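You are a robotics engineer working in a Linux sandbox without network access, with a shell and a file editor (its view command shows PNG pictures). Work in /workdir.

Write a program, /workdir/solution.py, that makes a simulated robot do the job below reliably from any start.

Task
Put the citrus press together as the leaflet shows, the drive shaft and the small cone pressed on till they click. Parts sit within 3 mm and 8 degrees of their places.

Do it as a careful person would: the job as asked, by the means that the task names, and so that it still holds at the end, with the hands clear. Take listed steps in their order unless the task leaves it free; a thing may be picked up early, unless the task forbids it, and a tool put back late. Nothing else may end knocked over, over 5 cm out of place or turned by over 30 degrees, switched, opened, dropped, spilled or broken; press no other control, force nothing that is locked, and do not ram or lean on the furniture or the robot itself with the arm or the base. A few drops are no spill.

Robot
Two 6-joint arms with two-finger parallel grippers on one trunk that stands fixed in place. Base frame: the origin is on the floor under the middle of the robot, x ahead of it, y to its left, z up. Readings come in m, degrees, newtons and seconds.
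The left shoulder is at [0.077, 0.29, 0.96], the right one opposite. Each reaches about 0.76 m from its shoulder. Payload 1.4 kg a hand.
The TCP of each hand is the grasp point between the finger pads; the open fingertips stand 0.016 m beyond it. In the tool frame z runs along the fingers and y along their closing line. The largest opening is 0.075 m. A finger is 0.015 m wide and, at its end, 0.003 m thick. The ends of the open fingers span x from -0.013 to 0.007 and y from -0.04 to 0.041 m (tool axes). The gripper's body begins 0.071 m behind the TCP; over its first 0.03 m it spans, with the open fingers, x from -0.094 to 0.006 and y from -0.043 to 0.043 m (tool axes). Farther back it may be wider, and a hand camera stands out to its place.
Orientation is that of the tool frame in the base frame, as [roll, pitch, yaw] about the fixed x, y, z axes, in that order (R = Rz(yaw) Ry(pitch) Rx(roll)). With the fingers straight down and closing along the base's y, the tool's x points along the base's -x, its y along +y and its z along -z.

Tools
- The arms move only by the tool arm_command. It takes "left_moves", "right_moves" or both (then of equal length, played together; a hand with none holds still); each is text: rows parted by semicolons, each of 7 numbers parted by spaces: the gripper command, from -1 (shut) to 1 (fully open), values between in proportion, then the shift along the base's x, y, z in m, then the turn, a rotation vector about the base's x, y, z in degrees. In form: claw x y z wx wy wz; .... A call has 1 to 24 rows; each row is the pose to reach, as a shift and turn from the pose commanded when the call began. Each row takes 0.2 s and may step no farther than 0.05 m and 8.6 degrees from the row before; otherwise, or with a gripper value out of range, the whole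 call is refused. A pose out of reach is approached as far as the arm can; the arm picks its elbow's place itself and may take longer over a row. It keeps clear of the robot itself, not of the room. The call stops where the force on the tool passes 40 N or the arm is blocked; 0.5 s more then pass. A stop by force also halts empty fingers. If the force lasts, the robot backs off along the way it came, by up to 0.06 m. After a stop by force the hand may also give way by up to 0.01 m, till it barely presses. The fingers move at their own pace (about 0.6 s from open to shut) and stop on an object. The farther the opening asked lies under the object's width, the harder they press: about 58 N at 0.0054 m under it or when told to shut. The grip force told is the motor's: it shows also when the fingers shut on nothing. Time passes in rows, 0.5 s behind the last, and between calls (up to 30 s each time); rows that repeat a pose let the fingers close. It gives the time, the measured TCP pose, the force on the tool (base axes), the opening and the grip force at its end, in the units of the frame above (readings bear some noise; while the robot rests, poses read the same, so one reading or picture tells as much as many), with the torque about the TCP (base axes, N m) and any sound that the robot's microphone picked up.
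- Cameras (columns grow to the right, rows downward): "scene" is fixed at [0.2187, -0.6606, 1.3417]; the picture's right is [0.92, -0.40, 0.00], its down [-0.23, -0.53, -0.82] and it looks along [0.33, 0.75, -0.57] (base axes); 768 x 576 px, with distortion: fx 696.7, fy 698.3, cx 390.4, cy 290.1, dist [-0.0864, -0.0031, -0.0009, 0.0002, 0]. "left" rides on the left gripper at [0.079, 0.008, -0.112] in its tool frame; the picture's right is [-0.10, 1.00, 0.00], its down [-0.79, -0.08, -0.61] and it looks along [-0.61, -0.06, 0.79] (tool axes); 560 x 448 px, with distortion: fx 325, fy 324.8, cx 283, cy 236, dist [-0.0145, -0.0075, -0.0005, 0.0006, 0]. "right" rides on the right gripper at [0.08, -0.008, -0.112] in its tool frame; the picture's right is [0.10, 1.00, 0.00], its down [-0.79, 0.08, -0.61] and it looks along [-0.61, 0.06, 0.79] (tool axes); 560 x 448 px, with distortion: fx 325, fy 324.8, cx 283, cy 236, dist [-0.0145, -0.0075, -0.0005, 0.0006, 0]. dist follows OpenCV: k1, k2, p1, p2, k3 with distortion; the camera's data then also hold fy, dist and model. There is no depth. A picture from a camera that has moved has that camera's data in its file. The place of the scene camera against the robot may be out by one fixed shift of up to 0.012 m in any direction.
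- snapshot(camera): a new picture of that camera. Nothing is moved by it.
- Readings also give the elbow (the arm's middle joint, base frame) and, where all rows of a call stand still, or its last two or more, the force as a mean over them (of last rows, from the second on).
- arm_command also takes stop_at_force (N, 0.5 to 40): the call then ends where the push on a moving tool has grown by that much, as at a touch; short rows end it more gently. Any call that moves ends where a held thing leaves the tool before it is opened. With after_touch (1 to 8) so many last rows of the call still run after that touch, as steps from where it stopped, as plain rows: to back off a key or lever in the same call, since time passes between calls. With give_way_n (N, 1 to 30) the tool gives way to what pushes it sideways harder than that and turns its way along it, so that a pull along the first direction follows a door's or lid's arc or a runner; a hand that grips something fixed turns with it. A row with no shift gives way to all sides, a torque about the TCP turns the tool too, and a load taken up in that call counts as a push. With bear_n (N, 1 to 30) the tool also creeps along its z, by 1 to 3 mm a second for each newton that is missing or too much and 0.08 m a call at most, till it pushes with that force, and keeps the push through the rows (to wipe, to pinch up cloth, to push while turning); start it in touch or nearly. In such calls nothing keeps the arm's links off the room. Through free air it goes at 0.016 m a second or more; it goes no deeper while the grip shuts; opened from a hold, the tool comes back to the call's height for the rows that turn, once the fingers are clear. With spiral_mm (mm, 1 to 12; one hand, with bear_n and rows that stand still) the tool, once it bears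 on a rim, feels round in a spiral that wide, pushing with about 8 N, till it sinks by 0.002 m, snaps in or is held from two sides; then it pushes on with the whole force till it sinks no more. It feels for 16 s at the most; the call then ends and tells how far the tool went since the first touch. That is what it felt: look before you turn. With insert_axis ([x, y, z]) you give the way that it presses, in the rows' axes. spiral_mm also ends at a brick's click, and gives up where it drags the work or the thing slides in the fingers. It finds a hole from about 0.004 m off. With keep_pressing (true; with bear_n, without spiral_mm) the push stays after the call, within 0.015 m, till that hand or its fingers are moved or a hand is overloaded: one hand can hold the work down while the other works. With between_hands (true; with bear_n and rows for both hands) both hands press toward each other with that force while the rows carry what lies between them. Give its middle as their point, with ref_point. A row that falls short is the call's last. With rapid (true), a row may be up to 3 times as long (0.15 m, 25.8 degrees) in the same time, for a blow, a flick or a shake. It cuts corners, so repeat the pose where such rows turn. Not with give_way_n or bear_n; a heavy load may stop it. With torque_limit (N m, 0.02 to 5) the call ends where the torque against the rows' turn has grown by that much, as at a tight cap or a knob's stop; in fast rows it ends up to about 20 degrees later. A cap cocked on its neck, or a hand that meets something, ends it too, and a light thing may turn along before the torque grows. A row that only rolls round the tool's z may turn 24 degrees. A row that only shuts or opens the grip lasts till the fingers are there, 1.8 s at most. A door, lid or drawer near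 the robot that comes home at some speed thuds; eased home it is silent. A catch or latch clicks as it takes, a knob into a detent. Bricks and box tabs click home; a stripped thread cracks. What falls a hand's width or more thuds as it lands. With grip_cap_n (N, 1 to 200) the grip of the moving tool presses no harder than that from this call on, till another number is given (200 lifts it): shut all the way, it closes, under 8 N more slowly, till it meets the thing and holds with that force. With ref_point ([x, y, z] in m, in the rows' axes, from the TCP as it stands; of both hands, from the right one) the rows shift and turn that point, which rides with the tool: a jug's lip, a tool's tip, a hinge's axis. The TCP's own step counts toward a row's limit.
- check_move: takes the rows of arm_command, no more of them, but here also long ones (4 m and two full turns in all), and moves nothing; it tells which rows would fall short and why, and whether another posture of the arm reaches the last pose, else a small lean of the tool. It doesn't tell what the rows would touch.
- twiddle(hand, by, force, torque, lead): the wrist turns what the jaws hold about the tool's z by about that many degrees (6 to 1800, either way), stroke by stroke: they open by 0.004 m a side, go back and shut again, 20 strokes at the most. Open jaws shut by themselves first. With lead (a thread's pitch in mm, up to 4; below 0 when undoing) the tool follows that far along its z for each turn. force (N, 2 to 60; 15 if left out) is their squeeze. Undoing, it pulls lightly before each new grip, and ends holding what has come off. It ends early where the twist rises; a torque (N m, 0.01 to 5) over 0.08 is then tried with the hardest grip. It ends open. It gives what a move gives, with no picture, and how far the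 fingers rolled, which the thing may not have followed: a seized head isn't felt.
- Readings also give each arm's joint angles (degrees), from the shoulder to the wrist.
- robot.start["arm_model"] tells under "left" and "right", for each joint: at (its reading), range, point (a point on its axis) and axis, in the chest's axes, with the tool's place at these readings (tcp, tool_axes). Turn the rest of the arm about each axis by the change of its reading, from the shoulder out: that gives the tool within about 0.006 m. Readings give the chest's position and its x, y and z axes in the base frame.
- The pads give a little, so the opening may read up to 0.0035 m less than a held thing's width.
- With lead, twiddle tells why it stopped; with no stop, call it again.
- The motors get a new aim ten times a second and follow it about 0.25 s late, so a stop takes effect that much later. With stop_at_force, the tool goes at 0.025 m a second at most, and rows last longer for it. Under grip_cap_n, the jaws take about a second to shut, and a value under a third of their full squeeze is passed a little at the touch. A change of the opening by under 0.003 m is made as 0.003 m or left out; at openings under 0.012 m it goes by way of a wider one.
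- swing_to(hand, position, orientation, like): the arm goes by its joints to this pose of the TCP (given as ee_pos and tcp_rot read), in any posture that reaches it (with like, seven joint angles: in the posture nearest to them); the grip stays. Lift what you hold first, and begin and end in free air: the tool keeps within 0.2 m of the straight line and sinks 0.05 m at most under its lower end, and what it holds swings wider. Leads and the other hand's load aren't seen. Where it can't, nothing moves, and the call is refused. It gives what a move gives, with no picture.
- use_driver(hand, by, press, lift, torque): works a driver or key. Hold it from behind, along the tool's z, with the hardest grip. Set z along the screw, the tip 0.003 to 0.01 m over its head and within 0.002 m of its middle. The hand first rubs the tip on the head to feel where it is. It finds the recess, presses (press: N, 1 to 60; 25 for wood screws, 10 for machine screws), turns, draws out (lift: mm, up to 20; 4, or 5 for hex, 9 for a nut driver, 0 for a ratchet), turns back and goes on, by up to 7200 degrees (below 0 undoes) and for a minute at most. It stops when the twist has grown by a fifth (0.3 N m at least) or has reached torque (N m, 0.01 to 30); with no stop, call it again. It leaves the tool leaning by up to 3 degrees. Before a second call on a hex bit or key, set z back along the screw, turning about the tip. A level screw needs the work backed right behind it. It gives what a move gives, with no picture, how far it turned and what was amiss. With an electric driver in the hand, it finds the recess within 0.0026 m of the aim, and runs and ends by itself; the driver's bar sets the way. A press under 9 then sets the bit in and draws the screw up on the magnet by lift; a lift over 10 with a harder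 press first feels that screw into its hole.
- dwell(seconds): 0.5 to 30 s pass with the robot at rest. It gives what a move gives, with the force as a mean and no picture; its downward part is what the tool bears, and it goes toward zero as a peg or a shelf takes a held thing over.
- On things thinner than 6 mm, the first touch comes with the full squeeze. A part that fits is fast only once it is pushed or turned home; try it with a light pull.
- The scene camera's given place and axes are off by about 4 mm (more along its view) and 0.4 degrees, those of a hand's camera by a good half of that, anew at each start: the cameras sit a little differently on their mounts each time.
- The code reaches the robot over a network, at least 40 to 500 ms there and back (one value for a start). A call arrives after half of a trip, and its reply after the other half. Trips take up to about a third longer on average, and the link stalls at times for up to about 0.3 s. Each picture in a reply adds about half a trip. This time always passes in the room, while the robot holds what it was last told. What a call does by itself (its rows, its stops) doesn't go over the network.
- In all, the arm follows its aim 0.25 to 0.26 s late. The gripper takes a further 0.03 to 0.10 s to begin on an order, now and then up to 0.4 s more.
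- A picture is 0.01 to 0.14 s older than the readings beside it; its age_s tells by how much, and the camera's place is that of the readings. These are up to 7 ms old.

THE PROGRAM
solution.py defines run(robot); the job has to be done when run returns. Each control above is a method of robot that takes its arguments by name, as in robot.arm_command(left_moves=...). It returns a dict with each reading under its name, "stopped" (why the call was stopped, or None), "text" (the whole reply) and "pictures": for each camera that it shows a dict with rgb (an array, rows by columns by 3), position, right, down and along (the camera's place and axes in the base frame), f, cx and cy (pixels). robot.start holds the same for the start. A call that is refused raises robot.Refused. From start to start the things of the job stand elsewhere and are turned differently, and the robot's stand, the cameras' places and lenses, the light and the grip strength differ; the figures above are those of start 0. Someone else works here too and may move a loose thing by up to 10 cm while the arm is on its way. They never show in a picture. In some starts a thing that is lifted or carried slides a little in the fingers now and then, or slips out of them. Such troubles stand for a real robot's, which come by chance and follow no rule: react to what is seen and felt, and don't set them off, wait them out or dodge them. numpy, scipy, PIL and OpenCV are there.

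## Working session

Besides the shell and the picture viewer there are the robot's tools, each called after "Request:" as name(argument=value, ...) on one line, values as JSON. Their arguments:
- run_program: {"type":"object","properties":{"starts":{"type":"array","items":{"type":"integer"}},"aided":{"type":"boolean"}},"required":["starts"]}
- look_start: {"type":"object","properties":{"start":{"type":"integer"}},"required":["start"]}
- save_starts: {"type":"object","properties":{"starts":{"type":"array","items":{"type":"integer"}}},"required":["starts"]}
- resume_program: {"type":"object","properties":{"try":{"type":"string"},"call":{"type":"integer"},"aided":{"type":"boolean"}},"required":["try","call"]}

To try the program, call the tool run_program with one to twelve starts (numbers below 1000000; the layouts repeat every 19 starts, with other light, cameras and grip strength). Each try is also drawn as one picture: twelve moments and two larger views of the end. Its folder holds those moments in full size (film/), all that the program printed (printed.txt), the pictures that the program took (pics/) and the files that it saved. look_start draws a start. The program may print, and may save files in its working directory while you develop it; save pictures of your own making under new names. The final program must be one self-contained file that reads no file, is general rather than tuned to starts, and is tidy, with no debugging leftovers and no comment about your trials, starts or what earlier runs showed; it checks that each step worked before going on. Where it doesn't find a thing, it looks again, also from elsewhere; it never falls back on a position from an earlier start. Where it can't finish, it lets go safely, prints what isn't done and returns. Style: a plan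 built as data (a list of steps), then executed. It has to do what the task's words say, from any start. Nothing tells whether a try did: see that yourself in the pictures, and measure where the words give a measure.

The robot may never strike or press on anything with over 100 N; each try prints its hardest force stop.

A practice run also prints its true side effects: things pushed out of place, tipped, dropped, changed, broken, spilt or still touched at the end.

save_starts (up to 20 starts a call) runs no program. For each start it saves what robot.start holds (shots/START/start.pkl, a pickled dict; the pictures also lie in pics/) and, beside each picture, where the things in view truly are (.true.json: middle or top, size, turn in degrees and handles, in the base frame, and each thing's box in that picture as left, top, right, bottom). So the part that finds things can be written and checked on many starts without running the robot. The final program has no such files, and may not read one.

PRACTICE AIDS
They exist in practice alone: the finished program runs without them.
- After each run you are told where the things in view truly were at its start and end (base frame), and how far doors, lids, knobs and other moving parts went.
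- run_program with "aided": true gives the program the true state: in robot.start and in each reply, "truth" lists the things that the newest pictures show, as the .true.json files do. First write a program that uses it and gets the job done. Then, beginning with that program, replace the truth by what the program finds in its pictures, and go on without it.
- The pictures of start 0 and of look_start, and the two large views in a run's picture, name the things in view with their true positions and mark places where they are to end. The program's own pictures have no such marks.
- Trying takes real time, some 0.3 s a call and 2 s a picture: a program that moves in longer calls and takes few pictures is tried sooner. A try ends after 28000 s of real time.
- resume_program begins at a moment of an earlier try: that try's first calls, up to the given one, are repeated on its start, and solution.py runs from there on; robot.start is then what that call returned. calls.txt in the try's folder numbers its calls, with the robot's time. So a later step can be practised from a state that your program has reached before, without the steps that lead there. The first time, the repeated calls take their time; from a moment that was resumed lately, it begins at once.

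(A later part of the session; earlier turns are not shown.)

```bash
cd /workdir && cat dev/src/10_math.py dev/src/20_shapes.py
```

```text
"""Puts the citrus press together as its leaflet shows.

The arms' readings are too coarse for the fits, so the program keeps a Kalman
filter of the arms' errors and the parts' poses, and feeds it by fitting edge
models of the parts to the pictures. PLAN lists the assembly steps; each one is
picked, set in its place and then checked by eye.
"""
import copy
from dataclasses import dataclass

import cv2
import numpy as np
from scipy.spatial import ConvexHull
from scipy.spatial.transform import Rotation

MM = 0.001
DEG = np.pi / 180
X, Y, Z = np.eye(3)
TABLE = 0.74


# ---------------------------------------------------------------- poses

def pose(position=(0, 0, 0), rotvec=(0, 0, 0)):
    T = np.eye(4)
    T[:3, :3] = cv2.Rodrigues(np.array(rotvec, float))[0]
    T[:3, 3] = position
    return T


def turn(axis, degrees):
    return pose(rotvec=axis * degrees * DEG)


def rotvec(T):
    return Rotation.from_matrix(T[:3, :3]).as_rotvec()


def offset(T):
    """The shift and the rotation vector of a pose, as six numbers."""
    return np.r_[T[:3, 3], rotvec(T)]


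def inverse(T):
    return np.linalg.inv(T)


def carry(T, points):
    return points @ T[:3, :3].T + T[:3, 3]


def adjoint(T):
    """Takes a small shift and turn from the frame T to the frame that T is given in."""
    A = np.zeros((6, 6))
    A[:3, :3] = A[3:, 3:] = T[:3, :3]
    A[:3, 3:] = np.cross(T[:3, 3], T[:3, :3].T).T
    return A


def heading(T):
    return np.arctan2(T[1, 0] - T[0, 1], T[0, 0] + T[1, 1]) / DEG


def tilt(T):
    return np.arccos(np.clip(T[2, 2], -1, 1)) / DEG


def wrap(degrees, period=360):
    return (degrees + period / 2) % period - period / 2


def variance(side, height, lean, spin):
    """Covariance of a pose from standard deviations in mm and degrees."""
    return np.diag(np.square([side * MM, side * MM, height * MM, lean * DEG, lean * DEG, spin * DEG]))


# ---------------------------------------------------------------- arm kinematics

SIDE = {'left': 1, 'right': -1}
OTHER = {'left': 'right', 'right': 'left'}
JOINT_LOW = np.array([-148, -88, 16, -88, 2, -118.0])
JOINT_HIGH = np.array([173, 118, 175, 88, 178, 118.0])
UPPER_ARM, FOREARM, WRIST = np.array([0, 0, 0.264]), np.array([0.245, 0, 0.06]), np.array([0, 0, -0.074])
FLANGE_TO_TCP = pose((-0.044, 0, -0.1663)) @ turn(Y, 180)
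FULL_OPENING = 0.075


def shoulder(hand):
    return np.array([0.06, 0.3 * SIDE[hand], 0.96])


def joint_axes(hand):
    return -SIDE[hand] * Z, Y, Y, Y, SIDE[hand] * X, SIDE[hand] * Z


def link_poses(hand, joints):
    """The frames of the six joints and of the TCP."""
    links = shoulder(hand), 0.02 * X, UPPER_ARM, FOREARM, WRIST, (0, 0, 0)
    frames = [np.eye(4)]
    for link, axis, angle in zip(links, joint_axes(hand), joints - np.array([0, 0, 90, 90, 90, 0])):
        frames.append(frames[-1] @ pose(link, axis * angle * DEG))
    return frames[1:] + [frames[-1] @ FLANGE_TO_TCP]


def joints_for(hand, tcp):
    """Joint angles for a TCP pose; out of reach, the elbow's angle falls below its range."""
    flange = tcp @ inverse(FLANGE_TO_TCP)
    wrist = flange[:3, 3] - shoulder(hand)
    swing = np.arctan2(wrist[1], wrist[0]) / DEG
    G = turn(Z, -swing) @ flange
    pitch, roll, spin = np.arctan2(G[0, 2], G[2, 2]), -np.arcsin(G[1, 2]), np.arctan2(G[1, 0], G[1, 1])
    out = np.hypot(wrist[0], wrist[1]) - 0.02 - WRIST[2] * np.sin(pitch)
    up = wrist[2] - WRIST[2] * np.cos(pitch)
    upper, fore = UPPER_ARM[2], np.linalg.norm(FOREARM)
    bend = np.arccos(np.clip((out ** 2 + up ** 2 - upper ** 2 - fore ** 2) / (2 * upper * fore), -1, 1))
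    lift = np.arctan2(out, up) - np.arctan2(fore * np.sin(bend), upper + fore * np.cos(bend))
    elbow = bend + np.arctan2(FOREARM[2], FOREARM[0])
    side = SIDE[hand]
    return np.array([-side * swing * DEG, lift, elbow, pitch + np.pi - lift - elbow,
                     np.pi / 2 + side * roll, side * spin]) / DEG


def joint_room(joints):
    """Degrees left to the nearest joint limit; an arm close to stretched counts as close to one."""
    room = np.minimum(joints - JOINT_LOW, JOINT_HIGH - joints)
    room[2] *= 0.4
    return room.min()


def hand_pose(position, yaw, lean):
    """Fingers down, closing across the direction yaw and leaning forward along it."""
    return pose(position, Z * yaw * DEG) @ turn(Y, 180 - lean)


def bearing(hand, point):
    return np.arctan2(point[1] - shoulder(hand)[1], point[0] - shoulder(hand)[0]) / DEG


# ---------------------------------------------------------------- shapes (given in mm)

def box(xs, ys, zs, yaw=0):
    return carry(turn(Z, yaw), np.array([(x, y, z) for x in xs for y in ys for z in zs], float))


def box_edges(*boxes):
    return [b[[i, i + k]] for b in boxes for i in range(8) for k in (1, 2, 4) if not i & k]


def arc(radius, height, start, end, count):
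    angles = np.linspace(start, end, count) * DEG
    return np.c_[radius * np.cos(angles), radius * np.sin(angles), np.full(count, height)]


class Shape:
    """A turned body with convex blocks on it.

    A row of the profile holds radius, height, how well that circle shows as an edge, and how
    well the outline from there to the next row does. Lines are further edges that show.
    """

    def __init__(self, profile=(), blocks=(), lines=(), clear=False, grow=0.0):
        rows = np.array(profile, float).reshape(-1, 4)
        self.profile, self.circle_weight, self.side_weight = rows[:, :2] * MM, rows[:, 2], rows[:, 3]
        steps = np.diff(self.profile, axis=0)
        self.normals = steps[:, ::-1] * (1, -1) / np.linalg.norm(steps, axis=1)[:, None]
        self.hulls = [ConvexHull(np.array(block) * MM) for block in blocks]
        self.planes = [np.unique(hull.equations.round(7), axis=0) for hull in self.hulls]
        self.segments = np.array([pair for line in lines for pair in zip(line[:-1], line[1:])]).reshape(-1, 2, 3) * MM
        self.clear, self.grow = clear, grow * MM
        corners = np.vstack([arc(r, z, 0, 315, 8) for r, z in self.profile] + [hull.points for hull in self.hulls])
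        self.middle = (corners.min(0) + corners.max(0)) / 2
        self.size = np.linalg.norm(corners - self.middle, axis=1).max()
        self.height = corners[:, 2].max()
        self.radius = self.profile[:, 0].max(initial=0)

    def edges(self, eye, spacing):
        """Points on the edges as seen from eye: places, directions, weights, and which are on lines."""
        found = []
        for (r, z), weight in zip(self.profile, self.circle_weight):
            if weight:
                points = arc(r, z, 0, 360, int(np.clip(2 * np.pi * r / spacing, 12, 100)) + 1)[1:]
                found.append((points, np.cross(Z, points) / r, weight, False))
        straight = [(a, b, 1.0, True) for a, b in self.segments]
        distance, azimuth = np.hypot(eye[0], eye[1]) + 1e-9, np.arctan2(eye[1], eye[0])
        for i in np.nonzero(self.side_weight)[0]:
            (r0, z0), (r1, z1), (nr, nz) = self.profile[i], self.profile[i + 1], self.normals[i]
            cosine = (r0 - nz * (eye[2] - z0) / nr) / distance
            if abs(cosine) < 1:
                for angle in azimuth + np.arccos(cosine) * np.array([1, -1]):
                    out = np.array([np.cos(angle), np.sin(angle), 0])
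                    straight.append((r0 * out + z0 * Z, r1 * out + z1 * Z, self.side_weight[i], False))
        for a, b, weight, is_line in straight:
            length = np.linalg.norm(b - a)
            count = int(np.clip(length / spacing * (1.4 if is_line else 1), 1, 24))
            along = (np.arange(count)[:, None] + 1) / (count + 1)
            found.append((a + along * (b - a), np.tile((b - a) / length, (count, 1)), weight, is_line))
        return (np.vstack([f[0] for f in found]), np.vstack([f[1] for f in found]),
                *(np.concatenate([np.full(len(f[0]), f[k]) for f in found]) for k in (2, 3)))

    def hides(self, points, eye):
        """Which of the points lie behind this shape, seen from eye."""
        length = np.linalg.norm(eye - points, axis=1)
        rays = (eye - points) / length[:, None]
        hit = np.zeros(len(points), bool)
        miss = np.linalg.norm(np.cross(self.middle - points, rays), axis=1)
        near = np.nonzero(miss < self.size + self.grow)[0]
        if len(near):
            with np.errstate(all='ignore'):
                if len(self.profile) and not self.clear:
                    hit[near] = self.profile_hit(points[near], rays[near])
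                for planes in self.planes:
                    rate = rays[near] @ planes[:, :3].T
                    t = (self.grow - 0.2 * MM - planes[:, 3] - points[near] @ planes[:, :3].T) / rate
                    enter = np.where(rate < 0, t, 0).max(1)
                    leave = np.where(rate >= 0, t, np.inf).min(1)
                    hit[near] |= (enter < leave) & (leave < length[near])
        return hit

    def profile_hit(self, points, rays):
        pp, pr, rr = ((a[:, :2] * b[:, :2]).sum(1) for a, b in ((points, points), (points, rays), (rays, rays)))
        outward = np.r_[self.normals[:1], self.normals[:-1] + self.normals[1:], self.normals[-1:]].clip(-1, 1)
        core = self.profile - 0.2 * MM * outward
        hit = np.zeros(len(points), bool)
        for (r0, z0), (r1, z1), nz in zip(core[:-1], core[1:], self.normals[:, 1]):
            if abs(nz) > 0.99:
                t = (z0 - points[:, 2]) / rays[:, 2]
                square = pp + 2 * t * pr + t * t * rr
                hit |= (t > 0.6 * MM) & ((square - r0 ** 2) * (square - r1 ** 2) < 0)
                continue
            slope = (r1 - r0) / (z1 - z0)
            e, g = r0 + slope * (points[:, 2] - z0), slope * rays[:, 2]
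            a, b, c = rr - g * g, pr - e * g, pp - e * e
            root = np.sqrt(b * b - a * c)
            for t in ((root - b) / a, (-root - b) / a):
                z = points[:, 2] + t * rays[:, 2]
                hit |= (t > 0.6 * MM) & ((z - z0) * (z - z1) < 0)
        return hit

    def distance(self, points):
        """Distance of each point from the surface, negative inside."""
        best = np.full(len(points), np.inf)
        if len(self.profile):
            spot = np.c_[np.hypot(points[:, 0], points[:, 1]), points[:, 2]][:, None]
            start, step = self.profile, np.roll(self.profile, -1, axis=0) - self.profile
            along = (((spot - start) * step).sum(2) / (step ** 2).sum(1)).clip(0, 1)
            best = np.linalg.norm(spot - start - along[..., None] * step, axis=2).min(1)
            with np.errstate(all='ignore'):
                level = (spot[..., 1] - start[:, 1]) / step[:, 1]
                crossed = (level >= 0) & (level < 1) & (start[:, 0] + level * step[:, 0] > spot[..., 0])
            best[crossed.sum(1) % 2 == 1] *= -1
        for planes in self.planes:
            best = np.minimum(best, (points @ planes[:, :3].T + planes[:, 3]).max(1))
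        return best

    def skin(self, spacing):
        """Points spread over the surface."""
        points = [arc(r, z, 0, 360, int(7 * r / spacing) + 3) for r, z in self.profile]
        for hull in self.hulls:
            for corners in hull.points[hull.simplices]:
                n = int(np.ptp(corners, axis=0).max() / spacing * 1.5) + 1
                points.append(np.array([(i, j, n - i - j) for i in range(n + 1) for j in range(n + 1 - i)]) @ corners / n)
        points = np.vstack(points)
        return points[np.unique(np.rint(points / spacing), axis=0, return_index=True)[1]]


def finger(side):
    def section(z, back, thick):
        return box((back, 7), (0, side * thick), (z,))
    tip, neck, knee, root = section(15.5, -5.5, 2.8), section(-11.4, -28, 7.5), section(-30, -46, 15), section(-57, -94, 26)
    outer = np.array([(6.5, 2.9, 14.6), (6.5, 7.5, -11.4), (7, 25.9, -57)]) * (1, side, 1)
    inner = np.array([(6.8, 0.4, 16.6), (-5.7, -0.3, 14.6), (-38.2, 1.2, -22)]) * (1, side, 1)
    return Shape(blocks=[np.r_[tip, neck], np.r_[neck, knee], np.r_[knee, root, section(-72, -94, 26)]],
                 lines=[outer, inner], grow=1.2)


FINGERS = {1: finger(1), -1: finger(-1)}
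PALM = Shape(blocks=[box((-94, 8), (-52, 52), (-100, -61)), box((-80, -8), (-36, 36), (-205, -100))], grow=2)
CAMERA = Shape(blocks=[box((72, 104), (-16, 16), (-140, -109)), box((-8, 80), (-6, 6), (-150, -135))], grow=2)
ARM_LINKS = {1: Shape(blocks=[box((-40, 40), (-45, 45), (-40, 304))], grow=8),
             2: Shape(blocks=[box((-40, 280), (-40, 40), (-10, 100))], grow=8),
             3: Shape(blocks=[box((-45, 45), (-40, 40), (-110, 35))], grow=8)}

STUB = box((-4, 4), (-4, 4), (50, 63))
LABEL = np.r_[arc(55.2, 16, -121, -59, 9), arc(55.2, 30, -59, -121, 9), arc(55.2, 16, -121, -121, 1)]
SQUARE = box((-5, 5), (-5, 5), (66.3, 90.3))
HANDLE = [box((48.5, 71.5), (-6.8, 6.8), (42, 49.8)), box((65.5, 71), (-6.8, 6.8), (12, 42))]
BLADES = [box(xs, (-1.4, 1.4), zs, yaw) for yaw in (0, 90, 180, 270)
          for xs, zs in (((12, 27), (15, 24)), ((14.6, 37), (0, 15)))]
WIPER_HOLE = arc(7.5, 27, 45, 405, 5)

SHAPES = {
    'base': Shape([(0, 0, 0, 0), (51, 0, 0, 0), (55.1, 6, 1, 1), (55.1, 40, 0, 1), (53, 50, 0, 1), (53, 57, 1, 0),
                   (50.3, 57, .5, 0), (48.7, 54.8, .5, 0), (48.7, 50, 1, 0), (0, 50, 0, 0)],
                  [STUB], box_edges(STUB) + [LABEL]),
    'shaft holder': Shape([(0, 0, 0, 0), (26, 0, 1, 1), (26, 5.2, 1, 0), (13.8, 5.2, 1, 1), (13.8, 22, 1, 0),
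                           (10.4, 22, 1, 0), (10.4, 5, 0, 0), (0, 5, 0, 0)]),
    'drive shaft': Shape([(0, 0, 0, 0), (9, 0, 1, 1), (9, 66.3, 1, 0), (0, 66.3, 0, 0)], [SQUARE], box_edges(SQUARE)),
    'seal ring': Shape([(9.7, 0, 0, 0), (15, 0.3, 1, 1), (15, 10.5, 1, 0), (9.6, 10.5, 1, 0), (9.6, 0.3, 1, 0)]),
    'jug': Shape([(15.7, 0, 0, 0), (48, 0, 0, 0), (48, 3.5, 1, 1), (48, 51.6, 1, 0), (45.3, 51.6, 1, 0),
                  (45.3, 3.5, 1, 0), (18.6, 3.5, 0, 1), (18.6, 43.6, 1, 0), (15.6, 43.6, 1, 0), (15.6, 3.5, 1, 0)],
                 HANDLE, box_edges(*HANDLE), clear=True),
    'strainer': Shape([(9.7, 0, 0, 0), (43.5, 0, 1, 0), (44.5, 7, 0, 0), (50.8, 7, 1, 1), (50.8, 23.7, 1, 0),
                       (48, 23.7, 1, 0), (48, 10, 1, 0), (40.4, 10, 1, 0), (40.4, 3, 0, 0), (13.2, 3, 1, 1),
                       (13.2, 18, 1, 0), (9.6, 18, 1, 0), (9.6, 0.1, 0, 0)]),
    'wiper': Shape([(5.4, 15, 0, 0), (12, 15, 1, 1), (12, 27, 1, 0), (5.4, 27, 0, 0)],
                   BLADES, box_edges(*BLADES) + [WIPER_HOLE]),
    'small cone': Shape([(0, 0, 0, 0), (24.5, 0, 1, 0), (24.5, 2.8, 1, 0), (21, 2.8, 1, 1), (21, 13.6, 1, .4),
                         (16.3, 23, 0, .4), (9.1, 33, 0, .4), (2.8, 38, 0, 0), (0, 38, 0, 0)]),
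    'large cone': Shape([(0, 0, 0, 0), (29, 0, 1, 1), (29, 12.2, 1, .4), (23.8, 26, 0, .4), (14.1, 41, 0, .4),
                         (3.5, 49.5, 0, 0), (0, 49.5, 0, 0)]),
    'dust cover': Shape([(0, 0, 0, 0), (45, 0, 1, 0), (47, 9, 0, 0), (51.3, 10.2, 1, 0), (47.3, 10.2, 1, 1),
                         (47.3, 62.2, 1, 1), (35, 78.3, 1, 0), (11, 78.3, 1, 1), (11, 92.4, 1, 0), (9.2, 94.4, 1, 0),
                         (0, 94.4, 0, 0)], clear=True),
    'yoghurt dome': Shape([(0, 0, 0, 0), (92.5, 0, .5, .5), (92.5, 49.5, 1, 0), (82, 63, 1, 0), (12.5, 63, 0, 1),
                           (12.5, 84, 1, 0), (0, 84, 0, 0)], clear=True),
}


def arm_bodies(hand, joints, tcp, opening):
    """The shapes of one arm with their poses."""
    links = link_poses(hand, joints)
    return ([(FINGERS[side], tcp @ pose(side * opening / 2 * Y)) for side in FINGERS] + [(PALM, tcp), (CAMERA, tcp)]
            + [(shape, links[i]) for i, shape in ARM_LINKS.items()])
```

```bash
cd /workdir && cat dev/src/30_belief.py dev/src/40_vision.py
```

```text
# ---------------------------------------------------------------- what is known, and how well

JOINT_ERRORS = np.array([0.8, 1.2, 1.2, 2.5, 2.5, 2.5, 0.08]) * DEG
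SWING_PLAY = 0.21 * DEG
SAG = variance(2.5, 2.5, 0.5, 0.5)


class Belief:
    """An iterated Kalman filter over a tree of frames.

    Each frame has a pose in its parent's frame and six error terms. The root of an arm has seven
    instead: the offsets of its joints and the play of the first one.
    """

    def __init__(self):
        self.parent, self.local, self.slot = {}, {}, {}
        self.joints, self.slack, self.opening = {}, {}, {}
        self.cov = np.zeros((0, 0))

    def copy(self):
        twin = copy.copy(self)
        twin.__dict__ = {key: value.copy() for key, value in self.__dict__.items()}
        return twin

    def put(self, name, parent, local, cov):
        """Adds a frame, or starts it afresh."""
        if name not in self.slot:
            self.slot[name] = slice(len(self.cov), len(self.cov) + len(cov))
            self.cov = np.pad(self.cov, (0, len(cov)))
        slot = self.slot[name]
        self.parent[name], self.local[name] = parent, local
        self.cov[slot] = self.cov[:, slot] = 0
        self.cov[slot, slot] = cov

    def forget(self, name):
        self.parent.pop(name, None)

    def knows(self, name):
        return name in self.parent and (self.parent[name] is None or self.knows(self.parent[name]))

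    def loosen(self, name, cov):
        self.cov[self.slot[name], self.slot[name]] += cov

    def add_arm(self, hand, tcp, opening):
        self.put(hand + ' arm', None, np.r_[np.zeros(6), SWING_PLAY], np.diag(JOINT_ERRORS ** 2))
        self.put(hand, hand + ' arm', np.eye(4), SAG)
        self.joints[hand], self.slack[hand], self.opening[hand] = joints_for(hand, tcp), 0.0, opening

    def follow(self, hand, tcp, opening):
        """Takes in new readings. The part of the error that depends on the posture fades with the motion."""
        joints = joints_for(hand, tcp)
        step = joints - self.joints[hand]
        self.opening[hand] = opening
        if np.abs(step).max() < 0.02:
            return
        slack = np.clip(self.slack[hand] - step[0] / 0.3, -0.5, 0.5)
        kept = np.exp(-0.5 * step @ step / 50 ** 2)
        slot = self.slot[hand]
        self.cov[slot] *= kept
        self.cov[:, slot] *= kept
        self.loosen(hand, SAG * (1 - kept ** 2) + variance(0.25 + 0.4 * abs(slack - self.slack[hand]), 0.25, 0.06, 0.1))
        rest = offset(self.local[hand]) * kept
        self.local[hand], self.joints[hand], self.slack[hand] = pose(rest[:3], rest[3:]), joints, slack

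    def joint_errors(self, hand):
        errors = self.local[hand + ' arm'] / DEG
        return errors[:6] + np.eye(6)[0] * errors[6] * self.slack[hand]

    def reading_for(self, hand, tcp):
        """The joint readings at which the TCP truly has this pose."""
        return joints_for(hand, tcp @ inverse(self.local[hand])) - self.joint_errors(hand)

    def tcp_at(self, hand, joints):
        return link_poses(hand, joints + self.joint_errors(hand))[-1] @ self.local[hand]

    def linearised(self, name):
        """A frame's pose in the room and how each error term moves it."""
        slope = np.zeros((6, len(self.cov)))
        if name is None:
            return np.eye(4), slope
        if name.endswith(' arm'):
            hand = name.split()[0]
            links = link_poses(hand, self.joints[hand] + self.joint_errors(hand))
            axes = np.array([T[:3, :3] @ axis for T, axis in zip(links, joint_axes(hand))])
            twists = np.c_[np.cross([T[:3, 3] for T in links[:6]], axes), axes]
            slope[:, self.slot[name]] = np.r_[twists, twists[:1] * self.slack[hand]].T
            return links[-1], slope
        T, slope = self.linearised(self.parent[name])
        T = T @ self.local[name]
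        slope[:, self.slot[name]] += adjoint(T)
        return T, slope

    def relative(self, name, frame):
        """The pose of name in frame, and how the error terms move it in its own axes."""
        (T, slope), (origin, origin_slope) = self.linearised(name), self.linearised(frame)
        return inverse(origin) @ T, adjoint(inverse(T)) @ (slope - origin_slope)

    def where(self, name, frame=None):
        if frame:
            return inverse(self.where(frame)) @ self.where(name)
        if name in SIDE:
            return self.tcp_at(name, self.joints[name])
        return np.eye(4) if name is None else self.where(self.parent[name]) @ self.local[name]

    def doubt(self, name, frame):
        slope = self.relative(name, frame)[1]
        return slope @ self.cov @ slope.T

    def attach(self, name, parent):
        """Lets a frame ride with another parent from now on."""
        local, slope = self.relative(name, parent)
        change = np.eye(len(self.cov))
        change[self.slot[name]] = slope
        self.parent[name], self.local[name], self.cov = parent, local, change @ self.cov @ change.T

    def shifted(self, errors):
        twin = self.copy()
        for name in self.parent:
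            e = errors[self.slot[name]]
            twin.local[name] = self.local[name] + e if len(e) == 7 else self.local[name] @ pose(e[:3], e[3:])
        return twin

    def told(self, name, frame, at, info, pull=np.zeros(6), noise=np.zeros((6, 6)), rounds=3):
        """The belief after a measurement of name in frame, given in information form round the pose at.

        Also gives the squared Mahalanobis length of the change.
        """
        errors, result = np.zeros(len(self.cov)), self
        for _ in range(rounds):
            T, slope = result.relative(name, frame)
            cross = self.cov @ slope.T
            blend = np.linalg.inv(np.eye(6) + info @ (slope @ cross + noise))
            force = blend @ (pull - info @ (offset(inverse(at) @ T) - slope @ errors))
            errors = cross @ force
            result = self.shifted(errors)
        cov = self.cov - cross @ blend @ info @ cross.T
        result.cov = (cov + cov.T) / 2
        return result, force @ slope @ errors

    def things(self):
        return [name for name in SHAPES if self.knows(name)]

    def bodies(self):
        """Every shape that can hide or be hit, as (owner, shape, pose)."""
        found = [(name, SHAPES[name], self.where(name)) for name in self.things()]
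        for hand, joints in self.joints.items():
            found += [(hand, shape, T) for shape, T in arm_bodies(hand, joints, self.where(hand), self.opening[hand])]
        return found


# ---------------------------------------------------------------- pictures

# Log ratios red/green and green/blue with their spreads, then the range of log brightness against the table's.
COLOURS = {
    'wood': (0.21, 0.29, 0.07, 0.09, -9, 9),
    'red': (1.0, 0.13, 0.3, 0.22, -9, 9),
    'orange': (0.55, 0.62, 0.17, 0.22, -9, 9),
    'yellow': (0.2, 1.3, 0.14, 0.4, -9, 9),
    'green': (-0.36, 0.8, 0.22, 0.35, -9, 9),
    'white': (0.01, 0.03, 0.07, 0.09, 0.1, 9),
    'glass': (0.05, 0.08, 0.07, 0.09, -0.6, 0.45),
    'dark': (0.07, 0.08, 0.14, 0.16, -9, -0.35),
}
# Level slices through each thing that show its colour: colour, inner and outer radius, height.
SLICES = {
    'base': [('white', 8, 45, 51)],
    'shaft holder': [('white', 15, 25, 5)],
    'drive shaft': [('dark', 0, 6, 30), ('dark', 0, 6, 55), ('dark', 0, 4, 78)],
    'seal ring': [('red', 10.5, 14, 8)],
    'jug': [('glass', 0, 44, 20)],
    'strainer': [('green', 40, 49, 12), ('green', 12, 40, 4)],
    'wiper': [('orange', 7, 11, 24)],
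    'small cone': [('green', 0, 18, 12)],
    'large cone': [('yellow', 0, 25, 12)],
    'dust cover': [('glass', 0, 44, 40), ('white', 0, 8, 88)],
    'yoghurt dome': [('glass', 0, 85, 25), ('white', 0, 9, 80)],
}
# Things that aren't round: the turn after which they look the same, and coloured spots that tell their heading.
HEADINGS = {
    'base': (360, 'dark', arc(55.6, 23, -118, -62, 9)),
    'drive shaft': (90, 'dark', arc(7, 90.6, 45, 315, 4)),
    'jug': (360, 'green', np.array([(x, 0, 50) for x in (52, 57, 62, 67, 70)])),
    'wiper': (90, 'orange', np.r_[arc(20, 24.4, 0, 270, 4), arc(25, 24.4, 0, 270, 4), arc(34, 15.4, 0, 270, 4)]),
}
# How much of its outline a thing usually shows where it is.
SHARPNESS = {'base': .7, 'strainer': .68, 'large cone': .7, 'seal ring': .74, 'small cone': .66, 'wiper': .54,
             'shaft holder': .68, 'drive shaft': .6, 'dust cover': .48, 'jug': .42, 'yoghurt dome': .42,
             'left': .8, 'right': .8}
TRACKED, FOUND = 0.6, 0.75
HEADING_STEP = 5
CELL = 2 * MM
GRID = np.stack(np.meshgrid(np.arange(0.1, 0.8, CELL), np.arange(-0.45, 0.6, CELL), [TABLE], indexing='ij'), -1)[:, :, 0]
FIT_NOISE = variance(0.12, 0.12, 0.12, 0.3)
LYING_LOOSE = variance(7, 0.2, 0.1, 8)


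@dataclass
class Outline:
    """The visible edge points of a thing in a picture."""
    pixels: np.ndarray
    normals: np.ndarray
    weights: np.ndarray
    on_line: np.ndarray
    flow: np.ndarray        # how each pixel moves with the thing's pose

    def slopes(self):
        return np.einsum('ni,nij->nj', self.normals, self.flow)


class View:
    """One picture, and the ways to find and measure things in it."""

    def __init__(self, camera, picture):
        self.camera, self.lens, self.data = camera, camera + ' lens', picture
        rgb = picture['rgb'].astype(np.float32)
        self.image = cv2.GaussianBlur(rgb, (0, 0), 0.6)
        soft = cv2.GaussianBlur(rgb, (0, 0), 1.0)
        self.gx, self.gy = cv2.Sobel(soft, -1, 1, 0, scale=0.125), cv2.Sobel(soft, -1, 0, 1, scale=0.125)
        logs = np.log(self.image + 8)
        self.tone = np.dstack([logs[..., 0] - logs[..., 1], logs[..., 1] - logs[..., 2], logs.mean(2)])
        wood = self.likeness(self.tone, 'wood') > 0.7
        self.tone[..., 2] -= np.median(self.tone[..., 2][wood]) if wood.sum() > 2000 else 4.8

    @staticmethod
    def likeness(tone, colour):
        a, b, spread_a, spread_b, darkest, brightest = COLOURS[colour]
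        gap = ((tone[..., 0] - a) / spread_a) ** 2 + ((tone[..., 1] - b) / spread_b) ** 2
        gap += ((tone[..., 2] - tone[..., 2].clip(darkest, brightest)) / 0.12) ** 2
        return 1 / (1 + (gap / 2) ** 2)

    def pixel(self, points):
        depth = np.maximum(points[..., 2], 1e-3)
        x, y = points[..., 0] / depth, points[..., 1] / depth
        k1, k2, p1, p2 = self.data['dist'][:4]
        r2 = np.minimum(x * x + y * y, 2)
        gain = 1 + k1 * r2 + k2 * r2 * r2
        return np.stack([self.data['f'] * (x * gain + 2 * p1 * x * y + p2 * (r2 + 2 * x * x)) + self.data['cx'],
                         self.data['fy'] * (y * gain + p1 * (r2 + 2 * y * y) + 2 * p2 * x * y) + self.data['cy']], -1)

    @staticmethod
    def sample(image, pixels):
        at = pixels.reshape(len(pixels), -1, 2).astype(np.float32)
        values = cv2.remap(image, at[..., 0], at[..., 1], cv2.INTER_CUBIC, borderMode=cv2.BORDER_REPLICATE)
        return values.reshape(*pixels.shape[:-1], -1)

    def framed(self, pixels):
        return ((pixels > 3) & (pixels < np.array(self.image.shape[1::-1]) - 4)).all(-1)

    def visible(self, belief, name, points, through_itself=False):
        """Which points of a thing are in the picture with nothing known before them."""
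        lens, T = belief.where(self.lens), belief.where(name)
        points = carry(T, points)
        seen = self.framed(self.pixel(carry(inverse(lens), points)))
        for owner, shape, frame in belief.bodies():
            own_camera = owner == self.camera and shape is CAMERA
            if seen.any() and not own_camera and not (through_itself and owner == name):
                into = inverse(frame)
                seen[seen] = ~shape.hides(carry(into, points[seen]), carry(into, lens[:3, 3]))
        return seen

    def outline(self, belief, name):
        T = belief.where(name, self.lens)
        spacing = 4 * np.linalg.norm(T[:3, 3]) / self.data['f']
        if name in SIDE:
            both = [FINGERS[side].edges(Z, spacing) for side in FINGERS]
            points, along, weights, on_line = (np.concatenate(pair) for pair in zip(*both))
            points[:, 1] += np.repeat(list(FINGERS), len(points) // 2) * belief.opening[name] / 2
        else:
            points, along, weights, on_line = SHAPES[name].edges(inverse(T)[:3, 3], spacing)
        seen = self.visible(belief, name, points, through_itself=name in SIDE)
        if seen.sum() < 12:
            return None
        points, along = points[seen], along[seen]
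        pixels = self.pixel(carry(T, points))
        flow = np.stack([(self.pixel(carry(T, points + 1e-5 * e)) - pixels) * 1e5 for e in (X, Y, Z)], 2)
        tangents = np.einsum('nij,nj->ni', flow, along)
        normals = tangents[:, ::-1] * (-1, 1) / (np.linalg.norm(tangents, axis=1)[:, None] + 1e-9)
        return Outline(pixels, normals, weights[seen], on_line[seen],
                       np.concatenate([flow, np.cross(points[:, None], flow)], 2))

    def match(self, outline, window):
        """For each edge point, how far along its normal the picture's edge lies, and how surely."""
        steps = np.arange(-np.ceil(2.5 * window) - 1.5, np.ceil(2.5 * window) + 1.6, 0.5)
        across = outline.pixels[:, None] + steps[:, None] * outline.normals[:, None]
        tangents = outline.normals[:, None, ::-1] * (1, -1)
        profile = sum(self.sample(self.image, across + k * tangents) for k in (-1, 0, 1)) / 3
        rise = np.linalg.norm(profile[:, 2:] - profile[:, :-2], axis=2)
        a, b, c = rise[:, :-2], rise[:, 1:-1], rise[:, 2:]
        peak = (b > a) & (b >= c)
        places = steps[2:-2] + peak * 0.25 * (a - c) / np.minimum(a - 2 * b + c, -1e-3)
        strength = peak * b * b / (b * b + 36) * np.sqrt(b / (rise.max(1, keepdims=True) + 1e-6))
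        strength *= np.exp(-0.5 * (places / window) ** 2)
        total = strength.sum(1)
        return (strength * places).sum(1) / (total + 1e-9), total / (total + 0.15)

    def edginess(self, pixels, normals, reach=0):
        """How clearly the picture has an edge across each normal, for every shift up to reach pixels."""
        steps = np.arange(-reach, reach + 1)
        u, v = np.rint(pixels).astype(int).T
        rows = (v[:, None, None] + steps[:, None]).clip(0, self.image.shape[0] - 1)
        columns = (u[:, None, None] + steps).clip(0, self.image.shape[1] - 1)
        gx, gy, (nx, ny) = self.gx[rows, columns], self.gy[rows, columns], normals.T.astype(np.float32)[..., None, None, None]
        across, along = ((gx * nx + gy * ny) ** 2).sum(3), ((gx * ny - gy * nx) ** 2).sum(3)
        return across / (across + 4 * along + 16)

    def colour_share(self, belief, name, colour, points, through_itself=True):
        """How much the visible ones of these points have the colour, and how many are visible."""
        points = points[self.visible(belief, name, points, through_itself)]
        if not len(points):
            return 0.0, 0
        tone = self.sample(self.tone, self.pixel(carry(belief.where(name, self.lens), points)))
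        return self.likeness(tone, colour).mean(), len(points)

    def told(self, belief, guess, name, outline, gaps, sureness, window):
        """The belief after measuring the gaps between the picture's edges and the outline of the guess."""
        weights = outline.weights * sureness
        weights = weights / (1 + weights.sum() / 50) / (0.55 * window) ** 2
        slopes = outline.slopes()
        return belief.told(name, self.lens, guess.where(name, self.lens), slopes.T @ (slopes * weights[:, None]),
                           slopes.T @ (weights * gaps), FIT_NOISE, rounds=2)

    def refine(self, belief, guess, name, windows):
        """Pulls the outline onto the picture's edges. Gives the new belief and the quality of the fit."""
        for window in windows:
            outline = self.outline(guess, name)
            if outline is None:
                return belief, 0.0
            gaps, sureness = self.match(outline, window)
            guess, surprise = self.told(belief, guess, name, outline, gaps, sureness, window)
        fitting = self.edginess(outline.pixels, outline.normals)[:, 0, 0] * np.exp(-0.5 * (gaps / 0.7) ** 2)
        share = fitting @ outline.weights / (outline.weights.sum() + 2)
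        return guess, share / SHARPNESS[name] / (1 + (surprise / 40) ** 2)

    def fit(self, belief, name):
        """Seeks a thing as far round its believed place as the doubt allows. Gives the belief and the quality."""
        outline = self.outline(belief, name)
        if outline is None:
            return belief, None
        doubt = belief.doubt(name, self.lens)
        flow = outline.flow.mean(0)
        spread = flow @ doubt @ flow.T + np.eye(2)
        slopes = outline.slopes() - outline.normals @ flow
        warp = np.sqrt(np.einsum('ni,ij,nj->n', slopes, doubt, slopes).mean())
        windows = [w for w in (4, 3, 2.2, 1.6) if w < 1.5 * warp] + [1.5, 1.2, 0.9, 0.7, 0.7]
        reach = int(min(3 * np.sqrt(spread.diagonal().max()), 60))
        if reach < 5:
            return self.refine(belief, belief, name, windows)
        some = slice(None, None, 1 + len(outline.pixels) // 120)
        score = np.average(self.edginess(outline.pixels[some], outline.normals[some], reach), 0, outline.weights[some])
        score = cv2.GaussianBlur(score, (0, 0), np.clip(warp / 2, 0.3, 2))
        shifts = np.dstack(np.meshgrid(*[np.arange(-reach, reach + 1)] * 2))
        score /= 1 + (np.einsum('rci,ij,rcj->rc', shifts, np.linalg.inv(spread), shifts) / 16) ** 2
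        results = []
        for row, column in peaks(score, 3, 3, 0.75):
            gaps = outline.normals @ shifts[row, column]
            guess = self.told(belief, belief, name, outline, gaps, 1.0, 2 + 3 * warp)[0]
            results.append(self.refine(belief, guess, name, windows))
        return max(results, key=lambda result: result[1], default=(belief, 0.0))

    def colour_fit(self, belief, name):
        shares = [self.colour_share(belief, name, colour, MM * np.vstack(
            [arc(r, z, 0, 330, 12) for r in np.linspace(inner, outer, 3)])) for colour, inner, outer, z in SLICES[name]]
        return np.mean([share for share, count in shares if count] or [1.0])

    def heading_votes(self, belief, name):
        """For each heading of the thing in the room, how much the picture speaks for or against it."""
        period, colour, spots = HEADINGS[name]
        guess, votes = belief.copy(), []
        for angle in np.arange(0, period, HEADING_STEP) - heading(belief.where(name)):
            guess.local[name] = belief.local[name] @ turn(Z, angle)
            outline = self.outline(guess, name)
            lines = outline.on_line if outline else np.zeros(0, bool)
            share, count = self.colour_share(guess, name, colour, spots * MM, through_itself=False)
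            edges = (self.edginess(outline.pixels[lines], outline.normals[lines]) - 0.3).sum() if lines.any() else 0
            votes.append(edges + (share - 0.4) * count / len(spots) * lines.sum() / 2)
        return np.array(votes)

    def candidates(self, belief, name, count):
        """Places on the table where the picture shows the thing's colours and circles."""
        into = inverse(belief.where(self.lens))

        def plan_view(image, height):
            pixels = self.pixel(carry(into, GRID + height * Z))
            return self.sample(image, pixels) * self.framed(pixels)[..., None].astype(np.float32)

        shape = SHAPES[name]
        steps = np.arange(-int(shape.radius / CELL) - 2, int(shape.radius / CELL) + 3) * CELL
        dx, dy = np.meshgrid(steps, steps, indexing='ij')
        radius, angle = np.hypot(dx, dy), np.arctan2(dy, dx)
        colour_score = circle_score = 0
        for colour, inner, outer, height in SLICES[name]:
            disc = (radius >= inner * MM) & (radius <= outer * MM)
            colour_score += cv2.filter2D(self.likeness(plan_view(self.tone, height * MM), colour), -1, disc / disc.sum())
        for (r, z), weight in zip(shape.profile, shape.circle_weight):
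            if weight:
                above = plan_view(self.image, z)
                gx, gy = cv2.Sobel(above, -1, 0, 1, scale=0.125), cv2.Sobel(above, -1, 1, 0, scale=0.125)
                norm = (gx * gx + gy * gy).sum(2) + 16
                ring = np.exp(-0.5 * ((radius - r) / CELL) ** 2)
                ring *= weight / shape.circle_weight.sum() / ring.sum()
                circle_score += cv2.filter2D((gx * gx - gy * gy).sum(2) / norm, -1, ring * np.cos(2 * angle))
                circle_score += cv2.filter2D(2 * (gx * gy).sum(2) / norm, -1, ring * np.sin(2 * angle))
        score = colour_score / len(SLICES[name]) * (circle_score + 0.1)
        for other in belief.things():
            if other != name and belief.parent[other] is None and {name, other} != {'drive shaft', 'shaft holder'}:
                apart = np.linalg.norm(GRID[..., :2] - belief.where(other)[:2, 3], axis=2)
                score[apart < SHAPES[other].radius + shape.radius - 12 * MM] = 0
        return [GRID[spot] for spot in peaks(score, count, 4, 0.4) if score[spot] > 0.03]

    def try_at(self, belief, name, parent, local, cov):
        """Fits a thing that may be near the given pose. Gives the belief and the quality."""
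        trial = belief.copy()
        trial.put(name, parent, local, cov)
        fitted, quality = self.fit(trial, name)
        if quality and name in HEADINGS:
            spin = self.heading_votes(fitted, name).argmax() * HEADING_STEP - heading(trial.where(name))
            trial.put(name, parent, local @ turn(Z, spin), cov)
            fitted, quality = self.fit(trial, name)
        return fitted, quality and quality * min(1, self.colour_fit(fitted, name) / 0.6)

    def find(self, belief, name):
        """Seeks a thing anywhere on the table. Gives the belief and the quality."""
        results = [self.try_at(belief, name, None, pose(place), LYING_LOOSE) for place in self.candidates(belief, name, 4)]
        return max((result for result in results if result[1]), key=lambda result: result[1], default=(belief, 0.0))


def peaks(score, count, apart, share):
    """The highest local maxima of a map that reach a share of its top, as (row, column)."""
    score = score.astype(np.float32)
    tops = (score >= cv2.dilate(score, np.ones((2 * apart + 1,) * 2))) & (score > share * score.max())
    return sorted(zip(*np.nonzero(tops)), key=lambda spot: -score[spot])[:count]


def read_pose(reading, hand):
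    return pose(reading[hand + '_ee_pos'], Rotation.from_euler('xyz', reading[hand + '_tcp_rot'], degrees=True).as_rotvec())


def first_belief(start):
    belief = Belief()
    for camera, picture in start['pictures'].items():
        axes = np.array([picture['right'], picture['down'], picture['along']]).T
        lens = pose(picture['position'], Rotation.from_matrix(axes).as_rotvec())
        if camera in SIDE:
            tcp = read_pose(start, camera)
            belief.add_arm(camera, tcp, start[camera + '_grip_width'])
            belief.put(camera + ' lens', camera, inverse(tcp) @ lens, variance(2.2, 2.2, 0.2, 0.2))
        else:
            belief.put(camera + ' lens', None, lens, variance(7, 8, 0.4, 0.4))
    return belief
```

```bash
cd /workdir && cat dev/src/50_plan.py dev/src/60_rig.py
```

```text
# ---------------------------------------------------------------- the plan

@dataclass(frozen=True)
class Step:
    """One part of the leaflet. Lengths are in mm, heights over the part's own foot."""
    part: str
    seat: float             # height of its foot over the base's foot
    width: float            # where the fingers take it
    tip: float              # how high the fingertips are then
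    gates: tuple            # heights over the seat at which it has to find its way onto or into something
    period: int = 0         # turn after which it fits again, if its heading matters
    sides: tuple = tuple(range(0, 360, 12))     # headings from which the fingers can take it
    squeeze: float = 200    # N
    push: float = 6         # N
    clicks: bool = False


PLAN = [
    Step('drive shaft', seat=50, width=18, tip=30, gates=(14,), period=90, push=30, clicks=True),
    Step('seal ring', seat=50, width=30, tip=3, gates=(91, 66.3), squeeze=12),
    Step('jug', seat=50, width=37.2, tip=28, gates=(91, 10.5), period=360),
    Step('strainer', seat=94.6, width=26.4, tip=6.5, gates=(46, 21.7, 7)),
    Step('wiper', seat=101.3, width=24, tip=19, gates=(25,), period=90, sides=(45, 135, 225, 315)),
    Step('small cone', seat=128.3, width=42, tip=5, gates=(13,), period=90, push=30, clicks=True),
    Step('large cone', seat=131.1, width=58, tip=3, gates=(35,)),
    Step('dust cover', seat=108.5, width=22, tip=81, gates=(72, 10)),
]

LEANS = (0, 8, 15, 22, 29, 36, 43, 50, 57)
SPARE_OPENING = 15 * MM
HOVER = 14 * MM
FAR = 40 * MM
SKINS = {shape: shape.skin(spacing * MM) for shapes, spacing in (
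    (FINGERS.values(), 5), ([PALM, CAMERA], 12), (ARM_LINKS.values(), 30), (SHAPES.values(), 8)) for shape in shapes}
MARGINS = {PALM: 4 * MM, CAMERA: 4 * MM, **dict.fromkeys(ARM_LINKS.values(), 10 * MM)}


def raised(T, height):
    return pose(height * Z) @ T


def grasp_pose(step, yaw, lean):
    """The TCP in the part's frame, with the fingertips on its axis."""
    return hand_pose(step.tip * MM * Z, yaw, lean) @ pose(-np.array([1 + min(lean / 7, 4), 0, 15.5]) * MM)


def open_width(step):
    return min(step.width * MM + SPARE_OPENING, FULL_OPENING)


class Space:
    """The free space for one arm, and ways through it."""

    def __init__(self, belief, bounds, hand):
        self.belief, self.bounds, self.hand = belief, bounds, hand
        held = [name for name in belief.things() if belief.parent[name] == hand]
        self.load = [(SHAPES[name], belief.local[name]) for name in held]
        self.obstacles = [(shape, inverse(T), 25 * MM * (owner in SIDE))
                          for owner, shape, T in belief.bodies() if owner != hand and owner not in held]

    def gaps(self, points):
        """Distance of each point from the nearest obstacle, up to FAR."""
        x, y, z = points.T
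        wall, right, left = self.bounds
        floor = TABLE + np.clip(1.2 * (np.maximum(right - y, y - left) - 20 * MM), 0, 0.12)
        leaflet = np.maximum(wall + 0.25 * (z - TABLE) - x, z - 1.06)
        stand = np.maximum(x - 0.15, z - 0.9)
        best = np.minimum.reduce([z - floor, leaflet, stand, np.full(len(z), FAR)])
        for shape, into, margin in self.obstacles:
            local = carry(into, points)
            near = ((local - shape.middle) ** 2).sum(1) < (shape.size + FAR + margin) ** 2
            if near.any():
                best[near] = np.minimum(best[near], shape.distance(local[near]) - margin)
        return best

    def slack(self, joints, opening):
        """How far the arm and its load stay from everything at these readings, beyond their margins."""
        tcp = self.belief.tcp_at(self.hand, joints)
        bodies = [body for body in arm_bodies(self.hand, joints, tcp, opening) if body[0] is not ARM_LINKS[1]]
        bodies += [(shape, tcp @ local) for shape, local in self.load]
        points = np.vstack([carry(T, SKINS[shape]) for shape, T in bodies])
        margins = np.concatenate([np.full(len(SKINS[shape]), MARGINS.get(shape, 0)) for shape, _ in bodies])
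        hand_points = sum(len(SKINS[shape]) for shape, _ in bodies[:4])
        from_shoulder = np.linalg.norm(points[:hand_points, :2] - shoulder(self.hand)[:2], axis=1).min() - 0.07
        return min((self.gaps(points) - margins).min(), from_shoulder)

    def nearest_joints(self, tcp):
        return self.belief.reading_for(self.hand, tcp).clip(JOINT_LOW + 3, JOINT_HIGH - 3)

    def route(self, goal, opening):
        """Joint readings that lead to the goal's readings over everything in the way, and the way's least slack."""
        start = self.belief.joints[self.hand]
        ends = [self.belief.tcp_at(self.hand, joints) for joints in (start, goal)]
        wanted = min(20 * MM, self.slack(start, opening) - MM, self.slack(goal, opening) - MM)
        top = max(T[2, 3] for T in ends)
        middle = (start + goal) / 2
        ready = np.array([middle[0], 5, 90, 70, 90, middle[5]])
        ways = [[start, goal]]
        for vias in ([], [ready]):
            for rise in (0, 0.025, 0.05, 0.09, 0.14, 0.2):
                up, over = (self.nearest_joints(raised(T, top + rise - T[2, 3])) for T in ends)
                ways.append([start, up, *vias, over, goal])
        best = None
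        for way in ways:
            least = np.inf
            for joints in (q for a, b in zip(way, way[1:]) for q in self.between(a, b, 15 * MM, 6)):
                least = min(least, self.slack(joints, opening))
                if best and least <= best[1]:
                    break
            else:
                best = way, least
                if least >= wanted:
                    break
        return best

    def between(self, start, goal, stride, twist):
        """Joint readings from start to goal, so close that the TCP steps no farther than stride and twist."""
        path = [link_poses(self.hand, q)[-1] for q in np.linspace(start, goal, 7)]
        steps = np.array([offset(inverse(a) @ b) for a, b in zip(path, path[1:])]).reshape(-1, 2, 3)
        count = 6 * (np.linalg.norm(steps, axis=2) / (stride, twist * DEG)).max()
        return np.linspace(start, goal, int(count) + 2)[1:]


class Stances:
    """What it costs one hand to stand in each way at a part in a given place, up to a given height over it."""

    def __init__(self, belief, bounds, hand, step, place, rise):
        self.hand, self.step, self.place, self.rise = hand, step, place, rise
        belief = belief.copy()
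        belief.put(step.part, None, place, LYING_LOOSE)
        belief.joints.pop(OTHER[hand])
        self.belief, self.space, self.known = belief, Space(belief, bounds, hand), {}

    def postures(self, yaw, lean):
        tcp = self.place @ grasp_pose(self.step, yaw, lean)
        return [self.belief.reading_for(self.hand, raised(tcp, height)) for height in (0, self.rise / 2, self.rise)]

    def strain(self, yaw, lean):
        postures = self.postures(yaw, lean)
        room = min(map(joint_room, postures))
        roll, spin = abs(postures[0][4] - 90), abs(postures[0][5])
        return np.inf if room < 2 else max(0, 14 - room) ** 2 / 50 + roll / 60 + spin / 150 + abs(lean - 22) / 50

    def tightness(self, yaw, lean):
        if (yaw, lean) not in self.known:
            slacks = [self.space.slack(joints, open_width(self.step)) for joints in self.postures(yaw, lean)]
            self.known[yaw, lean] = np.inf if min(slacks) < 0.5 * MM else np.mean([6 * MM / (s + MM) for s in slacks])
        return self.known[yaw, lean]


@dataclass
class Transfer:
    """A way to take a part to a place: the hand, how it stands in the part's frame, and the part's turn there."""
    cost: float
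    hand: str
    yaw: float
    lean: float
    spin: float


def best_transfer(belief, bounds, step, start, goal, rise, period, barred=()):
    """The easiest way to take the part from start to goal, where it may be turned by multiples of period."""
    options = []
    spins = range(0, 360, period or 12)
    for hand in SIDE:
        pick = Stances(belief, bounds, hand, step, start, 50 * MM)
        put = Stances(belief, bounds, hand, step, goal, rise)
        for lean in LEANS:
            strains = {yaw: put.strain(yaw, lean) for yaw in {(yaw + spin) % 360 for yaw in step.sides for spin in spins}}
            for yaw in step.sides:
                first = pick.strain(yaw, lean) + 2 * sum(b.hand == hand and abs(wrap(b.yaw - yaw)) < 20 for b in barred)
                options += [(first + strains[(yaw + spin) % 360], hand, yaw, lean, spin, pick, put) for spin in spins]
    best = None
    for cost, hand, yaw, lean, spin, pick, put in sorted(options, key=lambda option: option[0]):
        if cost >= (best.cost if best else np.inf):
            break
        cost += pick.tightness(yaw, lean)
        if cost < (best.cost if best else np.inf):
            cost += put.tightness((yaw + spin) % 360, lean)
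            if cost < (best.cost if best else np.inf):
                best = Transfer(cost, hand, yaw, lean, spin)
    return best


# ---------------------------------------------------------------- the robot

class Trouble(Exception):
    """Something went otherwise than planned; the step is taken up again from what is seen then."""


class Rig:
    """Moves the arms and takes pictures, and keeps the belief up to date with both."""

    def __init__(self, robot):
        self.robot, self.reading = robot, robot.start
        self.belief = first_belief(robot.start)
        self.opening = dict.fromkeys(SIDE, FULL_OPENING)
        self.bounds = 0.55, -0.1, 0.1
        self.votes = {}

    def space(self, hand):
        return Space(self.belief, self.bounds, hand)

    def held(self, hand):
        return next((name for name in self.belief.things() if self.belief.parent[name] == hand), None)

    def play(self, hand, poses, **options):
        """Moves through poses as they are read. Gives why the motion was stopped, if it was."""
        origin = read_pose(self.reading, hand)
        claw = 2 * self.opening[hand] / FULL_OPENING - 1
        for first in range(0, len(poses), 24):
            rows = [np.r_[claw, T[:3, 3] - origin[:3, 3], rotvec(T @ inverse(origin)) / DEG] for T in poses[first:first + 24]]
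            moves = '; '.join(' '.join(f'{value:.5f}' for value in row) for row in rows)
            self.reading = self.robot.arm_command(**{hand + '_moves': moves}, **options)
            for side in SIDE:
                self.belief.follow(side, read_pose(self.reading, side), self.reading[side + '_grip_width'])
            if self.reading['stopped']:
                break
            origin = poses[first + len(rows) - 1]
        return self.reading['stopped']

    def stay(self, hand, rows, **options):
        return self.play(hand, [read_pose(self.reading, hand)] * rows, **options)

    def set_fingers(self, hand, opening, **options):
        self.opening[hand] = opening
        self.stay(hand, 4 if opening else 8, **options)

    def travel(self, hand, goal):
        """Takes the arm to the given joint readings over everything in the way."""
        space = self.space(hand)
        way, slack = space.route(goal, self.belief.opening[hand])
        if slack < -3 * MM:
            raise Trouble(f'no free way for the {hand} arm')
        stride = (22 if space.load else 35) * MM
        for corner in way[1:]:
            joints = self.belief.joints[hand]
            if np.abs(corner - joints).max() > 0.5:
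                poses = [link_poses(hand, q)[-1] for q in space.between(joints, corner, stride, 6)]
                if self.play(hand, poses + poses[-1:]):
                    raise Trouble(self.reading['stopped'])

    def slide(self, hand, tcp, stride=10 * MM, **options):
        """Moves the TCP in a straight line to a true pose."""
        start, end = read_pose(self.reading, hand), link_poses(hand, self.belief.reading_for(hand, tcp))[-1]
        shift, twist = end[:3, 3] - start[:3, 3], rotvec(end @ inverse(start))
        count = int(max(np.linalg.norm(shift) / stride, np.linalg.norm(twist) / (3 * DEG))) + 1
        shares = np.r_[np.arange(1, count + 1) / count, 1]
        poses = [pose(start[:3, 3] + s * shift, s * twist) @ pose(rotvec=rotvec(start)) for s in shares]
        if self.play(hand, poses, **options):
            raise Trouble(self.reading['stopped'])

    def miss(self, name, goal):
        """How far a frame is from a pose: sideways and upward in mm, and turned in degrees."""
        T = self.belief.where(name)
        gap = (T[:3, 3] - goal[:3, 3]) / MM
        return np.hypot(gap[0], gap[1]), gap[2], np.linalg.norm(rotvec(T @ inverse(goal))) / DEG

    def bring(self, hand, name, goal, within=(0.5, 1.5, 0.8), tries=5):
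        """Moves the hand till the named frame, its own or its load's, is at the goal by the readings."""
        for _ in range(tries):
            if all(np.abs(self.miss(name, goal)) <= within):
                return True
            self.slide(hand, goal @ self.belief.where(hand, name))
        return all(np.abs(self.miss(name, goal)) <= within)

    def look(self, camera):
        return View(camera, self.robot.snapshot(camera=camera)['pictures'][camera])

    def track(self, view, leave_out=()):
        """Fits all known things to a picture. Gives the quality for each one that should be in it."""
        belief = self.belief
        if view.camera in SIDE and not self.held(view.camera):
            fitted, quality = view.fit(belief, view.camera)
            belief = fitted if quality and quality > TRACKED else belief
        outlines = {name: view.outline(belief, name) for name in belief.things() if name not in leave_out}
        names = sorted((name for name in outlines if outlines[name]),
                       key=lambda name: -outlines[name].weights.sum() * SHARPNESS[name] ** 3)
        best = None
        for first in range(min(3, len(names))):
            result, seen = belief, {}
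            for name in 2 * (names[first:] + names[:first]):
                if seen.get(name, 0) < TRACKED:
                    fitted, quality = view.fit(result, name)
                    seen[name] = quality or 0.0
                    result = fitted if seen[name] >= TRACKED else result
            good = [quality for quality in seen.values() if quality >= TRACKED]
            if best is None or sum(good) > best[0]:
                best = sum(good), result, seen
            if len(good) >= 0.6 * len(names) and np.mean(good) > 0.8:
                break
        _, self.belief, seen = best or (0, belief, {})
        return seen

    def vote(self, view, name):
        """Counts what a picture tells of a thing's heading, and turns the belief if it is outvoted."""
        self.votes[name] = self.votes.get(name, 0) + view.heading_votes(self.belief, name)
        error = wrap(self.votes[name].argmax() * HEADING_STEP - heading(self.belief.where(name)), HEADINGS[name][0])
        if abs(error) > 1.5 * HEADING_STEP:
            self.belief.local[name] = self.belief.local[name] @ turn(Z, error)
            self.belief.loosen(name, variance(0.5, 0, 0, 6))
            fitted, quality = view.fit(self.belief, name)
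            self.belief = fitted if quality and quality > TRACKED else self.belief

    def search(self, view, name):
        """Seeks a thing all over the table in one picture."""
        belief = self.belief.copy()
        belief.forget(name)
        if name == 'drive shaft' and belief.knows('shaft holder'):
            fitted, quality = view.try_at(belief, name, 'shaft holder', pose(5 * MM * Z), variance(0.7, 0.3, 0.7, 8))
        else:
            fitted, quality = view.find(belief, name)
        if quality and quality > FOUND:
            self.belief = fitted
            self.votes.pop(name, None)
            return True
        return False
```

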